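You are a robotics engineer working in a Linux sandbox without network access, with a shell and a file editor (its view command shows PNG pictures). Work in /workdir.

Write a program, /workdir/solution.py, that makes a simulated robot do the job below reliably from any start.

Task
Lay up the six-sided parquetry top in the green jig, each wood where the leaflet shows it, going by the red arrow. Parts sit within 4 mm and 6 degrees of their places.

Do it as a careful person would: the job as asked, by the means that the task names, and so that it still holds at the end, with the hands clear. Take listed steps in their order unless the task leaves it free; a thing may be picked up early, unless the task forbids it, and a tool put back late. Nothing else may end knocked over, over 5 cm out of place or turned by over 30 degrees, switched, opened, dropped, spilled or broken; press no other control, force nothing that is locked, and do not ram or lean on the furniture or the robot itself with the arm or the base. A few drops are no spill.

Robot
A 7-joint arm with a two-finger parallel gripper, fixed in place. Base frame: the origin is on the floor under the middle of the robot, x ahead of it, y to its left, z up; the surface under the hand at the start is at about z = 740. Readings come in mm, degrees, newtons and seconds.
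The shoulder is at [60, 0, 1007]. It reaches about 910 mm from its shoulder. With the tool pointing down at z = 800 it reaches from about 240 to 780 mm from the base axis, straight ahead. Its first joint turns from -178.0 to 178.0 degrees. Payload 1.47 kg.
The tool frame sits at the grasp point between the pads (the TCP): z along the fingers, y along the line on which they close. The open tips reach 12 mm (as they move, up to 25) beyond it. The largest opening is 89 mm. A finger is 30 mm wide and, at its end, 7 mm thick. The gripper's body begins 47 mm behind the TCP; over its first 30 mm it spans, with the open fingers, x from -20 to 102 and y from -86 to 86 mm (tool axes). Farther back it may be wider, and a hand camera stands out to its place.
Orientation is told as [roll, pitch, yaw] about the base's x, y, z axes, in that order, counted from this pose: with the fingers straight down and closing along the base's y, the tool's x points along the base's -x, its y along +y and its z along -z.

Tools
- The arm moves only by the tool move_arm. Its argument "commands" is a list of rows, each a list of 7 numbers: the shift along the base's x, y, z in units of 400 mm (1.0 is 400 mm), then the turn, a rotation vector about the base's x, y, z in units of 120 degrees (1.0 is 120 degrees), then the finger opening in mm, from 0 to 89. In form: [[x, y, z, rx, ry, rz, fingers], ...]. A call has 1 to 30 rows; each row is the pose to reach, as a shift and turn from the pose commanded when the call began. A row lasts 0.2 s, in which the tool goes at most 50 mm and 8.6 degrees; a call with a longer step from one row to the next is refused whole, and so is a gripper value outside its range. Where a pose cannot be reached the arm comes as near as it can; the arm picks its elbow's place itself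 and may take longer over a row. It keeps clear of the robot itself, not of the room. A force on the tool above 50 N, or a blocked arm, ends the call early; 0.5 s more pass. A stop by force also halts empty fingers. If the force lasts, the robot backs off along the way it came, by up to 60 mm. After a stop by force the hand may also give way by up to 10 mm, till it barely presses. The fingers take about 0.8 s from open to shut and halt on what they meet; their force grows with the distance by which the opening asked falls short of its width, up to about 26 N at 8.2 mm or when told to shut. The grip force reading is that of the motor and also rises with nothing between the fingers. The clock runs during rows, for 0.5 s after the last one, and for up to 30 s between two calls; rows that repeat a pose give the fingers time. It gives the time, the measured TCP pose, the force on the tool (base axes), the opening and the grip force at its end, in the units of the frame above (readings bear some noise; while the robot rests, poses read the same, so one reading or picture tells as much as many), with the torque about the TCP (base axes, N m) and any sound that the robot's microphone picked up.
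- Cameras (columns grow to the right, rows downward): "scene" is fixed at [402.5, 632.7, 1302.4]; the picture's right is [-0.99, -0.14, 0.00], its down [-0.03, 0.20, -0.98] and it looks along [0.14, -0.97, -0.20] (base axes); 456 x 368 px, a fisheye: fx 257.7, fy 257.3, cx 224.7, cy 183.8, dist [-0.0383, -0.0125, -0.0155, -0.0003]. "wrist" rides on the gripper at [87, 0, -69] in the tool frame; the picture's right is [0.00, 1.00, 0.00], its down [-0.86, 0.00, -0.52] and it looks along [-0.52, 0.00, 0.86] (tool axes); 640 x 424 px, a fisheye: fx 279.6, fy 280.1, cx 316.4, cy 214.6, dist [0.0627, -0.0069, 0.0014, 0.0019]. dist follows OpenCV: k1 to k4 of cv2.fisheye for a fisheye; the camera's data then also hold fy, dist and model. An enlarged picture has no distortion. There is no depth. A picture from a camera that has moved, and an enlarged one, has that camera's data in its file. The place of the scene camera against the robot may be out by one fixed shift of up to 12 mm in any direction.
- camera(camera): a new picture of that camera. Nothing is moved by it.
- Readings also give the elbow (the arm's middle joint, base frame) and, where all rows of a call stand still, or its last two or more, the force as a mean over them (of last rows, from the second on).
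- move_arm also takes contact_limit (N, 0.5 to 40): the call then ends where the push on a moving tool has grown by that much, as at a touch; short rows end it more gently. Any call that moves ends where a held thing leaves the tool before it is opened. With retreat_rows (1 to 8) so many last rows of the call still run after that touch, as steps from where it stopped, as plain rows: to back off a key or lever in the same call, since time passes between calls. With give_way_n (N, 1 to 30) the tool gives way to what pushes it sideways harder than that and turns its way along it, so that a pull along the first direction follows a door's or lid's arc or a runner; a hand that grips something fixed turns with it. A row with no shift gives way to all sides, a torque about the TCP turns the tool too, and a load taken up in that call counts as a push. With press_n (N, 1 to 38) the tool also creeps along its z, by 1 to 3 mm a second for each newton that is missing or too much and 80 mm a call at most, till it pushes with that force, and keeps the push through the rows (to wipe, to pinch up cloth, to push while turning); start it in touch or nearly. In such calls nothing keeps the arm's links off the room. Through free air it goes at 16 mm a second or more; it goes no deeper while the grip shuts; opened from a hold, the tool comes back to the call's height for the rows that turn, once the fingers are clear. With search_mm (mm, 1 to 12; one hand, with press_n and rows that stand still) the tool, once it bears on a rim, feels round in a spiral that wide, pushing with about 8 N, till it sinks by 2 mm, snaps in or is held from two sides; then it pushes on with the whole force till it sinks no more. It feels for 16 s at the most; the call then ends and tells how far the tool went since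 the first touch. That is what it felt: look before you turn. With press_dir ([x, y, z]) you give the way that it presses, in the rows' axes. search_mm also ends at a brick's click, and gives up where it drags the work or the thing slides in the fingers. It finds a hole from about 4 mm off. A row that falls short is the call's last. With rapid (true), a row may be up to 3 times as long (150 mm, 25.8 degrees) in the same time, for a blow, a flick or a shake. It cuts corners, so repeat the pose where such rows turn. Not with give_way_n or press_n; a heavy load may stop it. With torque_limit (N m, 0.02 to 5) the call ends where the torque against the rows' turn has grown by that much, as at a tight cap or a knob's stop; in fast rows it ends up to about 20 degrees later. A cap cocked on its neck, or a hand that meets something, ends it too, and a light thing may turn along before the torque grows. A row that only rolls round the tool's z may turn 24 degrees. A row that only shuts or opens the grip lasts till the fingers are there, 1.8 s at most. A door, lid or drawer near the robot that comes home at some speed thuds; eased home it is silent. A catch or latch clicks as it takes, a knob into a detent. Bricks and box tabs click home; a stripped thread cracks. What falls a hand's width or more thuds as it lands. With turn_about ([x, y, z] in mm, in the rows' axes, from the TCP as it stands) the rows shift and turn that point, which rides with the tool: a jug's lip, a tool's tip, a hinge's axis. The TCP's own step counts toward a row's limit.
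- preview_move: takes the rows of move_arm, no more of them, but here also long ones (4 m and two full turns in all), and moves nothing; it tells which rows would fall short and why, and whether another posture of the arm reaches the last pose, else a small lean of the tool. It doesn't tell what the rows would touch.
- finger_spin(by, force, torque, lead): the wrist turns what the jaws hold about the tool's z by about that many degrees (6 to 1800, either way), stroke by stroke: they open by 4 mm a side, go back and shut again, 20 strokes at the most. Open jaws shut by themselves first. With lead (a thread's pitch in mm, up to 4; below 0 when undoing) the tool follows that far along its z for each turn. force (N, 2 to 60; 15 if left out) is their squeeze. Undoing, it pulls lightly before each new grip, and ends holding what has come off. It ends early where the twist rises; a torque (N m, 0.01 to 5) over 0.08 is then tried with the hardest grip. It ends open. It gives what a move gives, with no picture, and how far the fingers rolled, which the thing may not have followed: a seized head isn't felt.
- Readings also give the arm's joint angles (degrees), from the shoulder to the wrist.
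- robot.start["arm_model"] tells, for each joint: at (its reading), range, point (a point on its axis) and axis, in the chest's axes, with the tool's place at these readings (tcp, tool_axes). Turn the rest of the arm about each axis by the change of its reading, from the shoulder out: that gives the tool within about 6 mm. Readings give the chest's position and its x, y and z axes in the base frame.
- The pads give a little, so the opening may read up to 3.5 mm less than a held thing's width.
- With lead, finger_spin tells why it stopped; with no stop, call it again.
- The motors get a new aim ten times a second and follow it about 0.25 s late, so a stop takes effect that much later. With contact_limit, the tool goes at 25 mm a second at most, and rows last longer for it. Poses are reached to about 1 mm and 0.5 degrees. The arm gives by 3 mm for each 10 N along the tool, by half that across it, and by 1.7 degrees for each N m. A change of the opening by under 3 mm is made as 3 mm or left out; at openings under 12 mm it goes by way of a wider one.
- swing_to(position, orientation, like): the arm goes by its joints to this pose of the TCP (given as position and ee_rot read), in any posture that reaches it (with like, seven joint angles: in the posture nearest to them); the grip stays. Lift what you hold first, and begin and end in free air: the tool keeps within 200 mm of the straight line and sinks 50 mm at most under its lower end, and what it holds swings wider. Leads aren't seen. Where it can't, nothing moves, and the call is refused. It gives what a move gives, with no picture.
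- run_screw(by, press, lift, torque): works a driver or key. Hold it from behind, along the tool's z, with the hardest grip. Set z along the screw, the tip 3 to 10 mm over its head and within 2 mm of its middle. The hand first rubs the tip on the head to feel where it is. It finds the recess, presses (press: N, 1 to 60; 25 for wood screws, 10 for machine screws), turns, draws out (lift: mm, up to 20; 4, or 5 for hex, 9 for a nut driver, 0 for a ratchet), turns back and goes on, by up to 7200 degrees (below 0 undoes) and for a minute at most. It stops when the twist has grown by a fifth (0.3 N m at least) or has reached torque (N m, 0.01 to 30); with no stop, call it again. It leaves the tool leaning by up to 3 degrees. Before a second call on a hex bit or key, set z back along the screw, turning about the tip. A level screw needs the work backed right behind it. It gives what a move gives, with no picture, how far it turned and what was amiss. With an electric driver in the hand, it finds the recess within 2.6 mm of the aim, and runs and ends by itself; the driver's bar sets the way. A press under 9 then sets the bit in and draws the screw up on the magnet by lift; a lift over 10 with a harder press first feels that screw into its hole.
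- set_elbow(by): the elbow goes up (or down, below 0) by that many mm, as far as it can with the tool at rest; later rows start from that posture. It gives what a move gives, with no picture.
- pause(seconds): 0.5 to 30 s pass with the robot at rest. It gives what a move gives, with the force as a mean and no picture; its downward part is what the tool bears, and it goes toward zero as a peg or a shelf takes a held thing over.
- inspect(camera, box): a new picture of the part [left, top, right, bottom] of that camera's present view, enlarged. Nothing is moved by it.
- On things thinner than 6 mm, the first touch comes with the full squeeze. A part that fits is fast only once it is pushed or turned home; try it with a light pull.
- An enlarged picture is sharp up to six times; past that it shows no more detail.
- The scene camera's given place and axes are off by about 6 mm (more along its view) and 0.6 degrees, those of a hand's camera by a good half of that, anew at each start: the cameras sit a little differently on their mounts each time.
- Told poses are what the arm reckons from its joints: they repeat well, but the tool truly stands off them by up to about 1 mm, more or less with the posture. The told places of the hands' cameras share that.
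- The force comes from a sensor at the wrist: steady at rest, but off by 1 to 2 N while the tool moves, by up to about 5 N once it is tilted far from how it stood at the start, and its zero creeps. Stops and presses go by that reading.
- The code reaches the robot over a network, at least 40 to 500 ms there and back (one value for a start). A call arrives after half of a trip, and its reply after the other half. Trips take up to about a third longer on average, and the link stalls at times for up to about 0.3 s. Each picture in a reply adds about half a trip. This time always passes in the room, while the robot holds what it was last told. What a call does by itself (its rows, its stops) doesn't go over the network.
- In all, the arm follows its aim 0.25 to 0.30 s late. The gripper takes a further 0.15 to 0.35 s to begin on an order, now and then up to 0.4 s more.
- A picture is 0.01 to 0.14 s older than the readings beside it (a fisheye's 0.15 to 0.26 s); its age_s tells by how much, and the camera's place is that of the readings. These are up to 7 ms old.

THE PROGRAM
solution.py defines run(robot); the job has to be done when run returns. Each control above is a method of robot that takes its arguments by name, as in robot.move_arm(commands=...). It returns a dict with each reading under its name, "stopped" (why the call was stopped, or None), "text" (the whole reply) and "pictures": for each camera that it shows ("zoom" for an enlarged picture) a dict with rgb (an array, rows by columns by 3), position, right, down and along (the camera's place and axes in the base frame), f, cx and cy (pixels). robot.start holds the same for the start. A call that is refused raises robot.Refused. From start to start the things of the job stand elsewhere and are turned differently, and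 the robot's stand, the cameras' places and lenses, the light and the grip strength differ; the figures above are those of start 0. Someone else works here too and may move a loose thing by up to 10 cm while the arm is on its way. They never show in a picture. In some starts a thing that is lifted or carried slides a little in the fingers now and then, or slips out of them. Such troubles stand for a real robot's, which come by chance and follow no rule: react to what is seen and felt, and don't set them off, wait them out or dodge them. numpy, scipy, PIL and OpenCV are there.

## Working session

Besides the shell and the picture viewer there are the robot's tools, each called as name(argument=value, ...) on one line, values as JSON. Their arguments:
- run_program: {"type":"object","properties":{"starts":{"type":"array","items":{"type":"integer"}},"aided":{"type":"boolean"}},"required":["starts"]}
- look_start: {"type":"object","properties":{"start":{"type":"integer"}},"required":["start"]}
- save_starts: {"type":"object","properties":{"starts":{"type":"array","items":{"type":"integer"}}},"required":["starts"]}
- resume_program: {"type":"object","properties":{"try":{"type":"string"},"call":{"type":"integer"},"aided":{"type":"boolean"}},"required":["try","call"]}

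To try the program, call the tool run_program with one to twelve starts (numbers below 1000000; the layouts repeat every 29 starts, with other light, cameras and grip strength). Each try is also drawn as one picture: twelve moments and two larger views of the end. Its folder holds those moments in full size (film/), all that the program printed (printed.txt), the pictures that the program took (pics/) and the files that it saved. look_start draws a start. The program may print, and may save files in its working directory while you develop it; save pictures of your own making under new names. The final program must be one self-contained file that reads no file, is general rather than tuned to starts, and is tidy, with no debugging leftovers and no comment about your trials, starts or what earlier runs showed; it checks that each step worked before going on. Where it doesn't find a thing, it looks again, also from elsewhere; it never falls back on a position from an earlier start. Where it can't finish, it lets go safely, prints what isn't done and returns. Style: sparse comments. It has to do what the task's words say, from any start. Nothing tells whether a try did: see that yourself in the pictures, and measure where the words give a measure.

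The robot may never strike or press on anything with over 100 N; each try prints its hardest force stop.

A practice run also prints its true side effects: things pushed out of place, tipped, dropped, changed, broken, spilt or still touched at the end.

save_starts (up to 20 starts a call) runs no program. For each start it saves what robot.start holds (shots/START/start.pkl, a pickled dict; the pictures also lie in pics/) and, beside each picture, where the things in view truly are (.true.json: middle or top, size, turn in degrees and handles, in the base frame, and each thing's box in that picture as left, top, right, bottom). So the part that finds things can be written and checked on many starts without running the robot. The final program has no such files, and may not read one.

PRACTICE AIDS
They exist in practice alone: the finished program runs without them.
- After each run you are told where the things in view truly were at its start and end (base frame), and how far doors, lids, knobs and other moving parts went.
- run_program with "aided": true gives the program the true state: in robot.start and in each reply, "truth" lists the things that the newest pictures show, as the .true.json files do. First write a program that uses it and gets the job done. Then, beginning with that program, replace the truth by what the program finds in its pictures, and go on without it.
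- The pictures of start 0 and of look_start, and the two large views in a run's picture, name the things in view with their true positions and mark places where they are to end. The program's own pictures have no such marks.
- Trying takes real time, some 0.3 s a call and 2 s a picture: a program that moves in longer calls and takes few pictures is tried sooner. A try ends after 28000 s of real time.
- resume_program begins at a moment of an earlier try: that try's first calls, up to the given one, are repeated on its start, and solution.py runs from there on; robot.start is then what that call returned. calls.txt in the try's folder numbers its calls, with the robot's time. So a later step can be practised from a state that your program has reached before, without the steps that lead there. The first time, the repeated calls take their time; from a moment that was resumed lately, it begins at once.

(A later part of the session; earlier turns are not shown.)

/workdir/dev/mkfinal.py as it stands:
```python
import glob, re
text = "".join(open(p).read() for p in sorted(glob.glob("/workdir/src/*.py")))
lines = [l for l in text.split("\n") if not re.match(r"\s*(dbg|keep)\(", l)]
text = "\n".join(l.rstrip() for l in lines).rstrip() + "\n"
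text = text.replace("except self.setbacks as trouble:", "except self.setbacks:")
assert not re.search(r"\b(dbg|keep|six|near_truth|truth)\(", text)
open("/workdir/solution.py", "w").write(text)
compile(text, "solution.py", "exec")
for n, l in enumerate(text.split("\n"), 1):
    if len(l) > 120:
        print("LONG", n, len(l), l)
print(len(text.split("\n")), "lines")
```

```bash
cd /workdir && diff -r src_bak_final1 src
```

```text
diff -r src_bak_final1/00_head.py src/00_head.py
98a99,102
> def from_upright(vector):
>     return math.degrees(math.acos(max(-1.0, min(1.0, vector[2]))))
> 
> 
100,101c104,105
<     """The angle between a pose's z axis and the vertical."""
<     return math.degrees(math.acos(min(1.0, abs(pose[2, 2]))))
---
>     """The angle between a pose's z axis and the vertical, up or down."""
>     return abs(wrap(from_upright(pose[:, 2]), 180))
diff -r src_bak_final1/10_view.py src/10_view.py
83,84c83,88
<     return np.exp(-sum(((measure(rgb) - measure(colour)) / leeway) ** 2
<                        for measure, leeway in ((warmth, 0.35), (redness, 0.16), (lightness, 1.2))))
---
>     """From 0 to 1: how alike the colours are, given that glare washes a hue out."""
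>     def traits(shade):
>         hue_left = np.interp(shade.mean(-1), [130, 200, 240], [1, 0.72, 0.4])
>         return warmth(shade) / hue_left / 0.35, redness(shade) / hue_left / 0.16, lightness(shade) / 1.2
> 
>     return np.exp(-sum((first - second) ** 2 for first, second in zip(traits(rgb), traits(colour))))
diff -r src_bak_final1/60_bench.py src/60_bench.py
20,21c20,21
<         self.jig = self.leaflet = None
<         self.loose, self.slots, self.laid = [], [], {}
---
>         self.jig = self.leaflet = self.handled = None
>         self.loose, self.untouched, self.slots, self.laid = [], [], [], {}
40a41,43
>     def lies_low(self, part):
>         return part.pose[2, 3] < self.table[2, 3] + THICK / 2 + 3
> 
42c45
<         return slant(part.pose) < 3 and part.pose[2, 3] < self.table[2, 3] + THICK / 2 + 3
---
>         return from_upright(part.pose[:, 2]) < 3 and self.lies_low(part)
57c60
<     def forget(self, part):
---
>     def take(self, part):
59a63,71
>         self.handled, self.untouched = part, list(self.loose)
> 
>     def recall_face(self):
>         """A strip rolls about its length, so the way it pointed in the hand tells which face is its top."""
>         for part in self.loose:
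>             if (self.handled and part.shape is self.handled.shape is STRIP
>                     and part.pose[:3, 0] @ self.handled.pose[:3, 0] < -0.7
>                     and not any(map(part.overlaps, self.untouched))):
>                 part.pose = part.pose @ frame(turn=(0, 180, 0))
271c283,284
<             if part.merit > 0.62:
---
>             # Down on the bare table there is little else that could pass for a part.
>             if part.merit > (0.45 if self.lies_low(part) else 0.62):
diff -r src_bak_final1/70_plan.py src/70_plan.py
39c39,42
<     """A cost, and the tool's pose from a spot of the table at which the held part lies flat or will fall flat."""
---
>     """A cost, and the tool's pose from a spot of the table at which the held part lies flat or will fall flat.
> 
>     A strip that lies face down is first rolled onto its side.
>     """
41,43c44,47
<     axis = np.cross(part.pose[:3, 2] * math.copysign(1, part.pose[2, 2]), UP)
<     for tilt in np.arange(0, min(slant(part.pose), 35) + 1, 5):
<         turn = frame(turn=axis / (np.linalg.norm(axis) + 1e-9) * (slant(part.pose) - tilt)) @ frame(-part.pose[:3, 3])
---
>     top = part.pose[:3, 2 if part.pose[2, 2] > -0.7 else 1]
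>     axis, lean = np.cross(top, UP), from_upright(top)
>     for tilt in np.arange(0, min(lean, 35) + 1, 5):
>         turn = frame(turn=axis / (np.linalg.norm(axis) + 1e-9) * (lean - tilt)) @ frame(-part.pose[:3, 3])
155c159,160
<             grasps = itertools.islice(filter(None, map(self.with_opening, ways)), 6 + round(slant(part.pose)))
---
>             count = 6 + round(from_upright(part.pose[:, 2]))
>             grasps = itertools.islice(filter(None, map(self.with_opening, ways)), count)
162a168,172
>         def space(end):
>             rim = apply(end @ inverse(move.start) @ part.pose, part.shape.sharp.points[::3])
>             rim[:, 2] = bench.table[2, 3] + 4
>             return min(bench.gaps(rim, others).min(), math.inf if bench.on_table(rim, 10).all() else 8)
> 
172,175c182,185
<                 for spot in spots[:120:4] for turn in sorted(range(-180, 180, 20), key=abs)]
<         for end in sorted(ends, key=arm.twists):
<             if (self.open_to(raised(end, 2), move.across + RELEASE, others, 1.5)
<                     and (part.shape is LOZENGE or abs(arm.wrist(end)) > 30)
---
>                 for spot in spots[:240:3] for turn in sorted(range(-180, 180, 20), key=abs)]
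>         ends = [end for end in ends if arm.reaches(end) and (part.shape is LOZENGE or abs(arm.wrist(end)) > 30)]
>         for least, end in itertools.product((12, 4, -math.inf), sorted(ends, key=arm.twists)):
>             if (space(end) > least and self.open_to(raised(end, 2), move.across + RELEASE, others, 1.5)
diff -r src_bak_final1/80_job.py src/80_job.py
35a36,37
>             if patience > 32:
>                 self.bench.recall_face()
47c49
<         self.move, self.arm.last_hold = None, self.arm.pose
---
>         self.move, self.bench.handled, self.arm.last_hold = None, None, self.arm.pose
117c119
<         self.bench.forget(move.part)
---
>         self.bench.take(move.part)
139c141
<         self.bench.forget(move.part)
---
>         self.bench.take(move.part)
145a148
>         self.bench.handled = self.move.part.at(self.arm.pose @ self.held)
244c247
<         if not self.put_aside():
---
>         if not (arm.holds and bench.handled and self.put_aside()):
257d259
<         arm, move = self.arm, self.move
259,261c261,262
<             self.carry()
<             self.carry(arm.rise(20))
<             aside = self.planner.with_spot(move._replace(part=move.part.at(arm.pose @ self.held), start=arm.pose))
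---
>             self.carry(self.arm.rise(20))
>             aside = self.planner.with_spot(self.move._replace(part=self.bench.handled, start=self.arm.pose))
```

```bash
cd /workdir && python3 dev/mkfinal.py && sed -n 1,620p solution.py
```

```text
1812 lines
"""Lays up the six-sided parquetry top in the green jig, following the leaflet.

Lengths are in mm, angles in degrees, and poses are 4 x 4 matrices in the base frame.
"""
import contextlib
import itertools
import math
from collections import Counter, namedtuple

import cv2
import numpy as np
from scipy.optimize import linear_sum_assignment, minimize
from scipy.spatial import ConvexHull
from scipy.spatial.transform import Rotation

TABLE_Z = 740.0
THICK = 20.0
BEVEL_IN, BEVEL_HIGH = 0.8, 1.5
PITCH = 45.0

# The jig's frame: origin in the middle of the board's top, x the way the arrow points.
BOARD_THICK = 9.0
BOARD_X = (-150.0, 142.0)
BOARD_Y = 124.0
FENCE_IN, FENCE_OUT, FENCE_HALF, FENCE_HIGH, FENCE_BEVEL = 100.2, 118.3, 48.1, 8.0, 2.0
ARROW_X = -138.0

WOODS = ("maple", "cherry", "walnut")


class Trouble(Exception):
    """A step did not work out."""


# ---------------------------------------------------------------- geometry

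def unit(angle):
    return np.array([math.cos(math.radians(angle)), math.sin(math.radians(angle)), 0.0])


def circle(radius, count=12):
    return np.array([radius * unit(360 * k / count) for k in range(count)])


def heading(vector):
    return math.degrees(math.atan2(vector[1], vector[0]))


def wrap(angle, period=360.0):
    return (angle + period / 2) % period - period / 2


def frame(place=(0, 0, 0), turn=(0, 0, 0)):
    pose = np.eye(4)
    pose[:3, :3] = cv2.Rodrigues(np.radians(np.asarray(turn, float)))[0]
    pose[:3, 3] = place
    return pose


def level(place, yaw):
    return frame(place, (0, 0, yaw))


def inverse(pose):
    return np.linalg.inv(pose)


def apply(pose, points):
    return np.asarray(points, float) @ pose[:3, :3].T + pose[:3, 3]


def raised(pose, by):
    return frame((0, 0, by)) @ pose


def yaw_of(pose):
    return heading(pose[:, 0])


def turn_between(first, second):
    return Rotation.from_matrix(second[:3, :3] @ first[:3, :3].T).as_rotvec(degrees=True)


def distance(first, second):
    return float(np.linalg.norm(first[:2, 3] - second[:2, 3]))


def apart(first, second):
    """How much two poses differ, with a degree counted as 2 mm."""
    return math.hypot(np.linalg.norm(first[:3, 3] - second[:3, 3]), 2 * np.linalg.norm(turn_between(first, second)))


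def between(first, second, share):
    pose = frame(turn=share * turn_between(first, second)) @ first
    pose[:3, 3] = first[:3, 3] + share * (second[:3, 3] - first[:3, 3])
    return pose


def from_upright(vector):
    return math.degrees(math.acos(max(-1.0, min(1.0, vector[2]))))


def slant(pose):
    """The angle between a pose's z axis and the vertical, up or down."""
    return abs(wrap(from_upright(pose[:, 2]), 180))


def grid(xs, ys, z=0.0):
    x, y = np.meshgrid(xs, ys)
    return np.dstack([x, y, np.full(x.shape, z)])


def spread(start, end, spacing, margin=0.0):
    start, end = np.asarray(start, float), np.asarray(end, float)
    length = np.linalg.norm(end - start)
    count = max(1, round((length - 2 * margin) / spacing))
    along = margin + (np.arange(count) + 0.5) * (length - 2 * margin) / count
    return start + along[:, None] * (end - start) / length


def tip_reach(width):
    """How far the finger tips stand beyond the TCP at this opening."""
    return float(np.interp(width, [0, 22, 38, 50, 60, 75, 89], [24.2, 25.2, 24.4, 22.9, 21.0, 17.1, 12.3]))


# ---------------------------------------------------------------- pictures

def camera_pose(picture):
    pose = frame(picture["position"])
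    axes = np.column_stack([picture["right"], picture["down"], picture["along"]])
    pose[:3, :3] = Rotation.from_matrix(axes).as_matrix()
    return pose


class View:
    """A wrist picture, with the camera's pose corrected by the error of its mount."""

    def __init__(self, picture, tool, width, on_tool, mount):
        self.rgb = np.asarray(picture["rgb"], np.float32)
        self.focal = np.array([picture["f"], picture.get("fy", picture["f"])])
        self.centre = np.array([picture["cx"], picture["cy"]])
        self.fisheye = picture["dist"] if picture.get("model") == "fisheye" else None
        # The told axes are finer than the tool's; the place is tied to the TCP, as the fingers are.
        self.told = camera_pose(picture)
        self.told[:3, 3] = tool[:3, 3] - self.told[:3, :3] @ inverse(on_tool)[:3, 3]
        self.pose = self.told @ mount
        self.tool, self.width = tool, width

    @property
    def eye(self):
        return self.pose[:3, 3]

    def project(self, points):
        local = (points - self.eye) @ self.pose[:3, :3]
        flat = local[..., :2] / np.maximum(local[..., 2:], 1e-3)
        if self.fisheye is not None:
            radius = np.linalg.norm(flat, axis=-1, keepdims=True) + 1e-9
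            angle = np.arctan(radius)
            flat = flat * angle * np.polyval([*self.fisheye[::-1], 1.0], angle ** 2) / radius
        return flat * self.focal + self.centre

    def frames(self, points):
        pixels = self.project(points)
        size = np.array(self.rgb.shape[1::-1])
        inside = ((pixels > 3) & (pixels < size - 4)).all(-1)
        if self.fisheye is not None:
            inside &= np.linalg.norm(pixels - self.centre, axis=-1) < 0.5 * size[0]
        return inside

    def shows(self, points):
        """Which points lie in the picture and are not behind the hand."""
        seen = self.frames(points)
        to_tool = inverse(self.tool)
        eye, local = apply(to_tool, self.eye), apply(to_tool, points)
        for x in (18.0, 0.0, -18.0):
            share = (eye[0] - x) / np.maximum(eye[0] - local[..., 0], 1e-3)
            out = np.abs(eye[1] + share * (local[..., 1] - eye[1])) - self.width / 2
            back = tip_reach(self.width) - eye[2] - share * (local[..., 2] - eye[2])
            finger = (back > -2.5) & (out > -1.5) & (out < 11 + 0.25 * back)
            links = (back > 34) & (out > -1.5 - 1.2 * (back - 34)) & (out < 50 + 0.3 * back)
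            seen &= ~((share < 1) & (finger | links | (back > 56)))
        return seen

    def colours(self, points):
        return sample(self.rgb, self.project(points))


def sample(image, pixels):
    flat = np.clip(pixels, -9, 9999).reshape(-1, 2).astype(np.float32)
    padded = np.resize(flat, (len(flat) // 512 + 1, 512, 2))
    values = cv2.remap(image, padded, None, cv2.INTER_LINEAR, borderMode=cv2.BORDER_REPLICATE)
    return values.reshape(-1, *image.shape[2:])[:len(flat)].reshape(pixels.shape[:-1] + image.shape[2:])


def warmth(rgb):
    return np.log((rgb[..., 0] + 12) / (rgb[..., 2] + 12))


def redness(rgb):
    return np.log((rgb[..., 0] + 12) / (rgb[..., 1] + 12))


def lightness(rgb):
    return np.log(rgb.mean(-1) + 12)


def likeness(rgb, colour):
    """From 0 to 1: how alike the colours are, given that glare washes a hue out."""
    def traits(shade):
        hue_left = np.interp(shade.mean(-1), [130, 200, 240], [1, 0.72, 0.4])
        return warmth(shade) / hue_left / 0.35, redness(shade) / hue_left / 0.16, lightness(shade) / 1.2

    return np.exp(-sum((first - second) ** 2 for first, second in zip(traits(rgb), traits(colour))))


class Solid:
    """A convex body, as its faces and as points along its edges."""

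    def __init__(self, corners):
        self.corners = np.array(corners, float)
        self.faces = np.unique(ConvexHull(self.corners).equations.round(5) + 0.0, axis=0)
        on_face = abs(self.above(self.corners)) < 0.01
        points, ways, sides, lengths = [], [], [], []
        for pair in itertools.combinations(range(len(self.faces)), 2):
            ends = self.corners[on_face[:, pair].all(1)]
            length = np.linalg.norm(ends[1] - ends[0]) if len(ends) == 2 else 0
            if length > 12:
                along = spread(ends[0], ends[1], 2.5, margin=2.0)
                points += list(along)
                ways += [(ends[1] - ends[0]) / length] * len(along)
                sides += [pair] * len(along)
                lengths += [length] * len(along)
        self.points, self.ways, self.sides, self.lengths = map(np.array, (points, ways, sides, lengths))

    def above(self, points):
        return points @ self.faces[:, :3].T + self.faces[:, 3]

    def edges(self, eye, facing):
        """Edge points at which so many faces are turned to the eye: 1 on the outline, 2 on creases."""
        chosen = (self.above(eye) > 0)[self.sides].sum(1) == facing
        points, ways = self.points[chosen], self.ways[chosen]
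        outward = np.einsum("ij,ij->i", np.cross(points - eye, ways), points - self.corners.mean(0))
        return points, ways * np.sign(outward)[:, None]

    def hides(self, eye, points, grow=1.0):
        start, end = self.above(eye) - grow, self.above(points) - grow
        change = np.where(abs(end - start) < 1e-9, 1e-9, end - start)
        enter = np.where(change < 0, -start / change, 0.0).max(-1)
        leave = np.where(change > 0, -start / change, 1.0).min(-1)
        return enter < np.minimum(leave, 1.0)


class Match:
    """Where a picture shows the given edge points of a body, sought within reach (mm).

    A point's twin lies on a parallel edge that may be found in its stead.
    """

    def __init__(self, view, pose, points, ways, reach, warm_inside=False, twins=None):
        self.view, self.points, self.twins = view, points, twins
        world = apply(pose, points)
        pixels = view.project(world)
        along = view.project(apply(pose, points + 0.1 * ways)) - pixels
        along /= np.linalg.norm(along, axis=1, keepdims=True) + 1e-12
        self.normals = along[:, ::-1] * (-1, 1)
        self.scale = view.focal[0] / np.linalg.norm(world - view.eye, axis=1)
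        limit = np.maximum(reach * self.scale, 2.0)
        steps = np.arange(-math.ceil(limit.max(initial=0)) - 2, math.ceil(limit.max(initial=0)) + 2.1, 0.5)
        spots = pixels[:, None] + steps[:, None] * self.normals[:, None]
        profile = sum(sample(view.rgb, spots + side * along[:, None]) for side in (-1.5, 0, 1.5)) / 3
        inner, outer, steps = profile[:, :-4], profile[:, 4:], steps[2:-2]
        contrast = np.linalg.norm(inner - outer, axis=2)
        relative = contrast / (30 + profile.mean((1, 2)))[:, None]
        warm = np.reshape(warm_inside, (-1, 1)) * (warmth(inner) - warmth(outer))
        merit = (relative + 3 * warm) * np.exp(-0.7 * (steps / limit[:, None]) ** 2)
        peak = (contrast >= np.roll(contrast, 1, 1)) & (contrast > np.roll(contrast, -1, 1))
        merit = np.where(peak & (abs(steps) <= limit[:, None]), merit, 0.0)
        each, best = np.arange(len(points)), merit.argmax(1).clip(1, len(steps) - 2)
        before, at, after = (contrast[each, best + k] for k in (-1, 0, 1))
        offset = steps[best] + (0.25 * (after - before) / np.maximum(2 * at - before - after, 1e-6)).clip(-0.5, 0.5)
        self.found = pixels + offset[:, None] * self.normals
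        self.weight = np.clip((merit[each, best] - 0.03) / 0.12, 0, 1)

    def errors(self, pose):
        """The distances (mm) between the edges found and those of the body at this pose."""
        def offsets(points):
            return ((self.found - self.view.project(apply(pose, points))) * self.normals).sum(1) / self.scale

        own = offsets(self.points)
        other = own if self.twins is None else offsets(self.twins)
        return np.where(abs(other) < abs(own), other, own)

    def agreement(self, pose, within):
        return float(np.sum((self.weight > 0.15) & (abs(self.errors(pose)) < within)) / max(len(self.points), 1))


def improve(errors_at, weights, x, slack, reach):
    """One robust least-squares step on x, which is drawn toward zero the more, the smaller its slack."""
    errors, stiffness = errors_at(x), 1 / np.asarray(slack, float) ** 2
    slope = np.column_stack([errors_at(x + 0.01 * way) - errors for way in np.eye(len(x))]) / 0.01
    step = np.zeros(len(x))
    for width in (2 * reach, reach, reach / 2, reach / 3):
        weight = weights / (1 + ((errors + slope @ step) / width) ** 2) ** 2
        step = np.linalg.solve(slope.T @ (weight[:, None] * slope) + np.diag(stiffness),
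                               -slope.T @ (weight * errors) - stiffness * x)
    return x + step


def adjust(matcher, anchor, slack, reaches, start=(0, 0, 0, 0, 0, 0)):
    """The pose near anchor that fits the edges which matcher(pose, reach) finds."""
    def pose(x):
        return anchor @ frame(x[:3], x[3:])

    x = np.array(start, float)
    for reach in reaches:
        match = matcher(pose(x), reach)
        x = improve(lambda trial: match.errors(pose(trial)), match.weight, x, slack, reach)
    return pose(x), match


# ---------------------------------------------------------------- the jig

FENCE_ANGLES = range(30, 360, 60)


def on_fence(points, grow):
    return np.any([(abs(points @ unit(angle) - (FENCE_IN + FENCE_OUT) / 2) < (FENCE_OUT - FENCE_IN) / 2 + grow)
                   & (abs(points @ unit(angle + 90)) < FENCE_HALF + grow) for angle in FENCE_ANGLES], axis=0)


def spot_jig(view, table_z):
    """The rough pose of the empty jig, by its ring of fences and its red arrow, or None."""
    span = np.arange(-640, 640, 4.0)
    points = grid(view.eye[0] + span, view.eye[1] + span, table_z + BOARD_THICK + FENCE_HIGH)
    rgb, seen = view.colours(points), view.shows(points)
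    pale = lightness(rgb) + 2 * warmth(rgb) - 2 * abs(redness(rgb))
    ridges = cv2.morphologyEx(pale, cv2.MORPH_TOPHAT, cv2.getStructuringElement(cv2.MORPH_ELLIPSE, (11, 11)))
    ridges = np.clip(ridges / 0.5, 0, 1) * seen
    best = (0.0, None, None)
    for yaw in range(0, 60, 3):
        window = apply(level((0, 0, 0), -yaw), grid(*[np.arange(-144, 145, 4.0)] * 2))
        fences, around = on_fence(window, 0), on_fence(window, 14) & ~on_fence(window, 4)
        match = cv2.filter2D(ridges, -1, fences / fences.sum() - around / around.sum())
        _, score, _, (column, row) = cv2.minMaxLoc(match)
        if score > best[0]:
            best = (score, points[row, column] - (0, 0, FENCE_HIGH), yaw)
    score, place, yaw = best
    if score < 0.4:
        return None
    patch = grid(ARROW_X + np.arange(-12, 13, 2), np.arange(-12, 13, 2))
    poses = [level(place, yaw + 60 * k) for k in range(6)]
    red = []
    for pose in poses:
        rgb = view.colours(apply(pose, patch))
        red.append(np.mean((redness(rgb) > 0.5) & (warmth(rgb) < 1.3 * redness(rgb))))
    return poses[int(np.argmax(red))] if max(red) > 0.1 else None


FENCES = [Solid(apply(level((0, 0, 0), angle),
                      [(x, y, z) for y in (-FENCE_HALF, FENCE_HALF)
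                       for x, z in ((FENCE_IN, 0), (FENCE_IN, FENCE_HIGH - FENCE_BEVEL),
                                    (FENCE_IN + FENCE_BEVEL, FENCE_HIGH), (FENCE_OUT, FENCE_HIGH), (FENCE_OUT, 0))]))
          for angle in FENCE_ANGLES]
BOARD = Solid(list(itertools.product(BOARD_X, (-BOARD_Y, BOARD_Y), (-30, -1))))


def in_sight(view, points, parts=()):
    seen = view.shows(points)
    for part in parts:
        seen &= ~part.hides(view.eye, points)
    return seen


def match_fences(view, jig, reach, parts=()):
    eye = apply(inverse(jig), view.eye)
    points, ways = (np.vstack(column) for column in zip(*(fence.edges(eye, 1) for fence in FENCES)))
    seen = in_sight(view, apply(jig, points), parts)
    return Match(view, jig, points[seen], ways[seen], reach, warm_inside=True)


def calibrate(views, jig):
    """The camera mount's error and the jig's pose that best explain the views, and how well they do."""
    def arrange(x):
        for view in views:
            view.pose = view.told @ frame(x[:3], x[3:6])
        return jig @ level(x[6:9], x[9])

    def errors(x):
        pose = arrange(x)
        return np.concatenate([match.errors(pose) for match in matches])

    x, slack = np.zeros(10), [1, 1, 1, 0.1, 0.1, 0.1, 50, 50, 0.002, 50]
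    for count in range(1, len(views) + 1):
        for reach in (14, 14, 8, 4) + (3, 2) * (count == len(views)):
            matches = [match_fences(view, arrange(x), reach) for view in views[:count]]
            x = improve(errors, np.concatenate([match.weight for match in matches]), x, slack, 1.5 * reach)
    pose = arrange(x)
    return frame(x[:3], x[3:6]), pose, min(match.agreement(pose, 1.5) for match in matches)


# ---------------------------------------------------------------- the parts

FLAT = (50, 50, 0.01, 0.01, 0.01, 50)


class Shape:
    """A bevelled prism about its middle; a grip is the normal and the distance of two parallel faces."""

    def __init__(self, outline, across, sides, turns):
        self.outline, self.across, self.turns = np.array(outline, float), across, turns
        self.grips = [(unit(angle), across) for angle in sides] + [(np.array([0.0, 0.0, 1.0]), THICK)]
        high = THICK / 2
        self.solid = Solid(np.vstack([self.ring(0, BEVEL_HIGH - high), self.ring(0, high - BEVEL_HIGH),
                                      self.ring(-BEVEL_IN, -high), self.ring(-BEVEL_IN, high)]))
        self.sharp = Solid(np.vstack([self.ring(-BEVEL_IN / 2, side * (high - BEVEL_HIGH / 2)) for side in (-1, 1)]))
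        face = grid(np.arange(-60, 60, 3), np.arange(-30, 30, 3), high).reshape(-1, 3)
        self.face = face[self.outside(face) < -3]

    @property
    def normals(self):
        ways = np.roll(self.outline, -1, 0) - self.outline
        return ways[:, ::-1] * (1, -1) / np.linalg.norm(ways, axis=1, keepdims=True)

    def ring(self, grow, z):
        after, before = self.normals, np.roll(self.normals, 1, 0)
        corners = self.outline + grow * (after + before) / (1 + (after * before).sum(1, keepdims=True))
        return np.column_stack([corners, np.full(len(corners), z)])

    def rim(self, grow):
        ring = self.ring(grow, THICK / 2)
        return np.vstack([ring + share * (np.roll(ring, -1, 0) - ring) for share in np.linspace(0.1, 0.9, 8)])

    def side_of(self, points):
        return ((points[..., None, :2] - self.outline) * self.normals).sum(-1).argmax(-1)

    def outside(self, points):
        """How far the points lie outside the outline, seen from above."""
        offsets = points[..., None, :2] - self.outline
        ways = np.roll(self.outline, -1, 0) - self.outline
        share = np.clip((offsets * ways).sum(-1) / (ways ** 2).sum(-1), 0, 1)
        depth = (offsets * self.normals).sum(-1).max(-1)
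        return np.where(depth > 0, np.linalg.norm(offsets - share[..., None] * ways, axis=-1).min(-1), depth)


LOZENGE = Shape([(38.4, 0), (0, 22.17), (-38.4, 0), (0, -22.17)], 38.4, (60, 120), (0, 180))
STRIP = Shape([(57.35, -10.75), (44.94, 10.75), (-44.94, 10.75), (-57.35, -10.75)], 21.5, (90,), (0,))


def shape_of(kind):
    return STRIP if kind == "strip" else LOZENGE


class Part:
    def __init__(self, kind, pose, merit=0.0):
        self.kind, self.shape, self.pose, self.merit = kind, shape_of(kind), pose, merit

    def hides(self, eye, points):
        own = inverse(self.pose)
        return self.shape.solid.hides(apply(own, eye), apply(own, points))

    def outside(self, points):
        return self.shape.sharp.above(apply(inverse(self.pose), points)).max(-1)

    def height_at(self, points):
        """The height of its upper side over these points, or 0 beside it."""
        faces = self.shape.sharp.faces @ inverse(self.pose)
        rise = np.where(abs(faces[:, 2]) < 1e-6, 1e-6, faces[:, 2])
        heights = -(points[..., :2] @ faces[:, :2].T + faces[:, 3]) / rise
        top, bottom = heights[..., rise > 0].min(-1), heights[..., rise < 0].max(-1)
        return top * (top > bottom)

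    def settled(self, floor_z):
        """The part resting at this height on the face that points down most."""
        normals = self.shape.sharp.faces[:, :3] @ self.pose[:3, :3].T
        turn, _ = Rotation.align_vectors([(0, 0, -1)], [normals[normals[:, 2].argmin()]])
        pose = self.pose.copy()
        pose[:3, :3] = turn.as_matrix() @ pose[:3, :3]
        return self.at(raised(pose, floor_z - self.at(pose).bottom()))

    def overlaps(self, other):
        return np.mean(other.height_at(apply(self.pose, self.shape.face)) > 0) > 0.1

    def corners(self):
        return apply(self.pose, self.shape.solid.corners)

    def bottom(self):
        return self.corners()[:, 2].min()

    def at(self, pose):
        return Part(self.kind, pose, self.merit)

    def surround(self, margin):
        return apply(self.pose, np.vstack([self.shape.ring(0, 0) + shift for shift in circle(margin, 8)]))


def part_matcher(view, shape, others=()):
    def matcher(pose, reach):
        eye = apply(inverse(pose), view.eye)
        outline, creases = shape.solid.edges(eye, 1), shape.sharp.edges(eye, 2)
        points, ways = (np.vstack(pair) for pair in zip(outline, creases))
        on_outline = np.arange(len(points)) < len(outline[0])
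        # A side's lower edge is often lost in its shadow, and its upper edge may be lit like the face.
        paired = (abs(ways[:, 2]) < 0.5) & (~on_outline | (points[:, 2] * eye[2] < 0))
        twins = np.where(paired[:, None], points * (1, 1, -1), points)
        seen = in_sight(view, apply(pose, points), others)
        match = Match(view, pose, points[seen], ways[seen], reach, on_outline[seen], twins[seen])
        match.share_seen = seen.mean()
        return match
    return matcher


def bevel_matcher(view, shape):
    """For close-ups, in which both edges of a bevel show."""
    def matcher(pose, reach):
        eye = apply(inverse(pose), view.eye)
        outline, creases = shape.solid.edges(eye, 1), shape.solid.edges(eye, 2)
        points, ways = (np.vstack(pair) for pair in zip(outline, creases))
        across = np.column_stack([BEVEL_IN * shape.normals[shape.side_of(points)], np.full(len(points), -BEVEL_HIGH)])
        paired = (np.arange(len(points)) >= len(outline[0])) & (abs(ways[:, 2]) < 0.5) & (points[:, 2] > 0)
        twins = points + across * (paired * np.where(points[:, 2] > THICK / 2 - 0.1, 1, -1))[:, None]
        seen = view.frames(apply(pose, points))
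        return Match(view, pose, points[seen], ways[seen], reach, twins=twins[seen])
    return matcher


def fit_held(view, part):
    """The part as it sits between the pads, on which it may have slid and turned."""
    pivot = view.tool @ frame((0, 0, 20))

    def fit(slide, sink, pitch, reaches):
        pose = pivot @ frame((slide, 0, sink), (0, pitch, 0)) @ inverse(pivot) @ part.pose
        pose, match = adjust(bevel_matcher(view, part.shape), pose, [5] * 6, reaches)
        good, side = (match.weight > 0.1) & (abs(match.errors(pose)) < 0.2), part.shape.side_of(match.points)
        return Part(part.kind, pose, np.mean([good[side == k].sum() / max((side == k).sum(), 1) for k in range(4)]))

    def polish(best):
        for _ in range(4):
            moved = inverse(pivot) @ best.pose @ inverse(part.pose) @ pivot
            state, before = np.array([moved[0, 3], moved[2, 3], turn_between(np.eye(4), moved)[1]]), best.merit
            best = clearest(fit(*state + hop, (1, 0.7, 0.5, 0.4, 0.3))
                            for hop in itertools.product((0, -1.3, 1.3), (0, -1.8, 1.8), (0, -2, 2)))
            if best.merit < before + 0.04 or best.merit > 0.85:
                break
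        return best

    slid = clearest(fit(*guess, (4, 3, 2, 1, 0.6, 0.4))
                    for guess in itertools.product((0, -6, 6), (0, 5), (0, -10, 10)))
    return clearest([polish(Part(part.kind, part.pose)), polish(slid)])


def clearest(parts):
    return max(parts, key=lambda part: part.merit)


def fit_merit(view, shape, pose, others=(), least_seen=0.75):
    """From 0 to 1: how well the picture bears out every side of a part at this pose."""
    match = part_matcher(view, shape, others)(pose, 2.5)
    if match.share_seen < least_seen:
        return 0.0
    good = (match.weight > 0.5) & (abs(match.errors(pose)) < 0.7 + 0.7 / match.scale)
    side = shape.side_of(match.points)
    upper, lower = match.points[:, 2] > 0.4 * THICK, match.points[:, 2] < -0.4 * THICK
    shares = [[good[(side == k) & rim].mean() for rim in (upper, lower) if ((side == k) & rim).sum() > 3]
              for k in range(len(shape.outline))]
    shares = [max(pair) for pair in shares if pair]
    return float(np.mean(shares) + min(shares)) / 2 - 0.1 * (4 - len(shares)) if shares else 0.0


def face_colour(view, part):
    return np.median(view.colours(apply(part.pose, part.shape.face)), axis=0)


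def track(view, part):
    """A level part where its face now shows, close to where it was; the merit tells how clearly."""
    colour, pose = face_colour(view, part), part.pose
    rims = np.array([part.shape.rim(grow) for grow in (-2.2, -1.3, -0.3, 0.4)])
    for step in (2.0, 1.0, 0.4, 0.15):
        span = step * np.arange(-4, 5)
        turned, shifts = [pose @ level((0, 0, 0), 1.4 * turn) for turn in span], grid(span, span).reshape(-1, 3)
        points = np.array([apply(trial, rims) for trial in turned])[:, None] + shifts[:, None, None]
        unlike = np.tanh(np.linalg.norm(np.log((view.colours(points) + 12) / (colour + 12)), axis=-1) / 0.6)
        merits = unlike.mean(-1) @ (-0.5, -0.5, 0.5, 0.5)
        turn, shift = np.unravel_index(merits.argmax(), merits.shape)
        pose = frame(shifts[shift]) @ turned[turn]
    return Part(part.kind, pose, merits.max())


Patch = namedtuple("Patch", "score shape place yaw")


def wood_patches(view, middle, radius, floor_z, allowed):
    """Patches of wood of about a part's size within radius of middle, the clearest first."""
    span = np.arange(-radius - 80, radius + 80, 3.0)
    points = grid(middle[0] + span, middle[1] + span, floor_z + THICK / 2)
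    rgb, seen = view.colours(points), view.shows(points)
    wanted = seen & allowed(points) & (np.linalg.norm(points[..., :2] - middle[:2], axis=-1) < radius)
    if not wanted.any():
        return []
    wood = warmth(rgb) + 0.25 * np.maximum(lightness(rgb), np.median(lightness(rgb)[seen]))
    wood[~seen] = np.median(wood[seen])
    ground = cv2.medianBlur(np.clip(100 * wood, 0, 255).astype(np.uint8), 51) / 100
    wood = np.clip((wood - ground - 0.05) / 0.2, 0, 1).astype(np.float32)
    window = grid(*[np.arange(-27, 28) * 3.0] * 2)
    patches = []
    for shape in (LOZENGE, STRIP):
        scores = []
        for yaw in range(0, 180, 10):
            outside = shape.outside(apply(level((0, 0, 0), -yaw), window))
            inner, outer = outside < 0, (outside > 7) & (outside < 17)
            scores.append(cv2.filter2D(wood, -1, inner / inner.sum() - outer / outer.sum()))
        best, yaws = cv2.GaussianBlur(np.max(scores, axis=0), (0, 0), 1.0), 10 * np.argmax(scores, axis=0)
        peaks = (best > 0.3) & (best >= cv2.dilate(best, np.ones((9, 9)))) & wanted
        patches += [Patch(score, shape, place, yaw)
                    for score, place, yaw in zip(best[peaks], points[peaks], yaws[peaks])]
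    return sorted(patches, key=lambda patch: -patch.score)


def find_parts(view, patches):
    """The parts that lie flat at these patches."""
    parts = []
```

```bash
cd /workdir && cat dev/rec.py; python3 -m pyflakes solution.py 2>&1 | head
```

```text
import pickle as _pk, time as _time
MAXCALLS=1300
CHAOS=globals().get('CHAOS',0)
def _chaos(s,name,k):
    if not CHAOS or name!='move_arm' or s.last is None: return None
    c=k['commands']
    if c[0][6]!=0 or s.last['gripper_width']<10 or s.last['grasp_force']<10 or s.n-s.dropped<45: return None
    if s.rng.random()>CHAOS*len(c)*(0.3 if 'contact_limit' in k else 1): return None
    j=max(s.rng.integers(len(c)),s.rng.integers(len(c)))
    w=s.last['gripper_width']+10
    rows=[r[:6]+[w if i>=j else 0] for i,r in enumerate(c[:j+2])]
    s.r.move_arm(**dict(k,commands=rows))
    s.r.move_arm(commands=[[0,0,0.06,0,0,0,w]])
    r=s.r.move_arm(commands=[[0,0,0,0,0,0,0]]*2)
    s.dropped=s.n;dbg('CHAOS',j,len(c))
    return dict(r,stopped='chaos')
def near_truth(part):
    T=_R.truth
    if not T: return None
    T=[t for t in (T['things'] if isinstance(T,dict) else T) if part.kind in t['name']]
    t=min(T,key=lambda t:np.linalg.norm(np.array(t['centre'])-part.pose[:3,3]),default=None)
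    return t and (t['centre'],t['yaw'],t['tilt'])
class _Rec:
    truth=None;last=None;dropped=0
    def __init__(s, robot):
        s.r=robot; s.start=robot.start; s.Refused=robot.Refused; s.n=0; s.rng=np.random.default_rng(int(abs(robot.start['pictures']['wrist']['rgb'].astype(int).sum())))
        s.f=open('log.txt','w'); s.p=open('calls.pkl','wb'); _pk.dump(('start',{},robot.start),s.p)
    def __getattr__(s,name):
        def call(**k):
            s.n+=1
            if s.n>MAXCALLS: raise SystemExit('too many calls')
            try: r=_chaos(s,name,k) or getattr(s.r,name)(**k)
            except s.Refused as e:
                dbg('REFUSED',name,e); _pk.dump((name,k,str(e)),s.p); raise
            s.truth=r.get('truth') or getattr(s.__class__,'truth',None)
            if 'position' in r: s.last=r
            q=dict(r); q['pictures']={c:dict(p,rgb=cv2.imencode('.jpg',p['rgb'],[cv2.IMWRITE_JPEG_QUALITY,97,cv2.IMWRITE_JPEG_SAMPLING_FACTOR,cv2.IMWRITE_JPEG_SAMPLING_FACTOR_444])[1]) for c,p in r.get('pictures',{}).items()}
            _pk.dump((name,k,q),s.p); s.p.flush()
            if 'position' in r:
                print('   ',s.n,name,len(k.get('commands',[])),{a:b for a,b in k.items() if a not in('commands','position','orientation','like')} or '',r['time_s'],r['position'],r['ee_rot'],'F',r['wrist_force'],'T',r['torque'],'w',r['gripper_width'],r['grasp_force'],'q',[round(v) for v in r['joint angles']],(r['stopped'] or '')[:110],file=s.f,flush=True)
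            else: print('   ',s.n,name,k.get('box',''),r['text'][:200] if name=='preview_move' else '',file=s.f,flush=True)
            return r
        return call
def dbg(*a):
    print(f'#{_R.n}',*[np.round(x,2).tolist() if isinstance(x,(np.ndarray,float,np.floating)) else x for x in a],file=_R.f,flush=True)
def six(T): return np.r_[T[:3,3],turn_between(np.eye(4),T)]
def keep(tag,**k):
    _pk.dump(('keep',dict(k,tag=tag,n=_R.n),None),_R.p)
_run=run
def run(robot):
    global _R
    _R=_Rec(robot); t=_time.time()
    _run(_R)
    _R.p.flush()
    dbg('END real',_time.time()-t,'cpu',_time.process_time())
python3.13: No module named pyflakes
```

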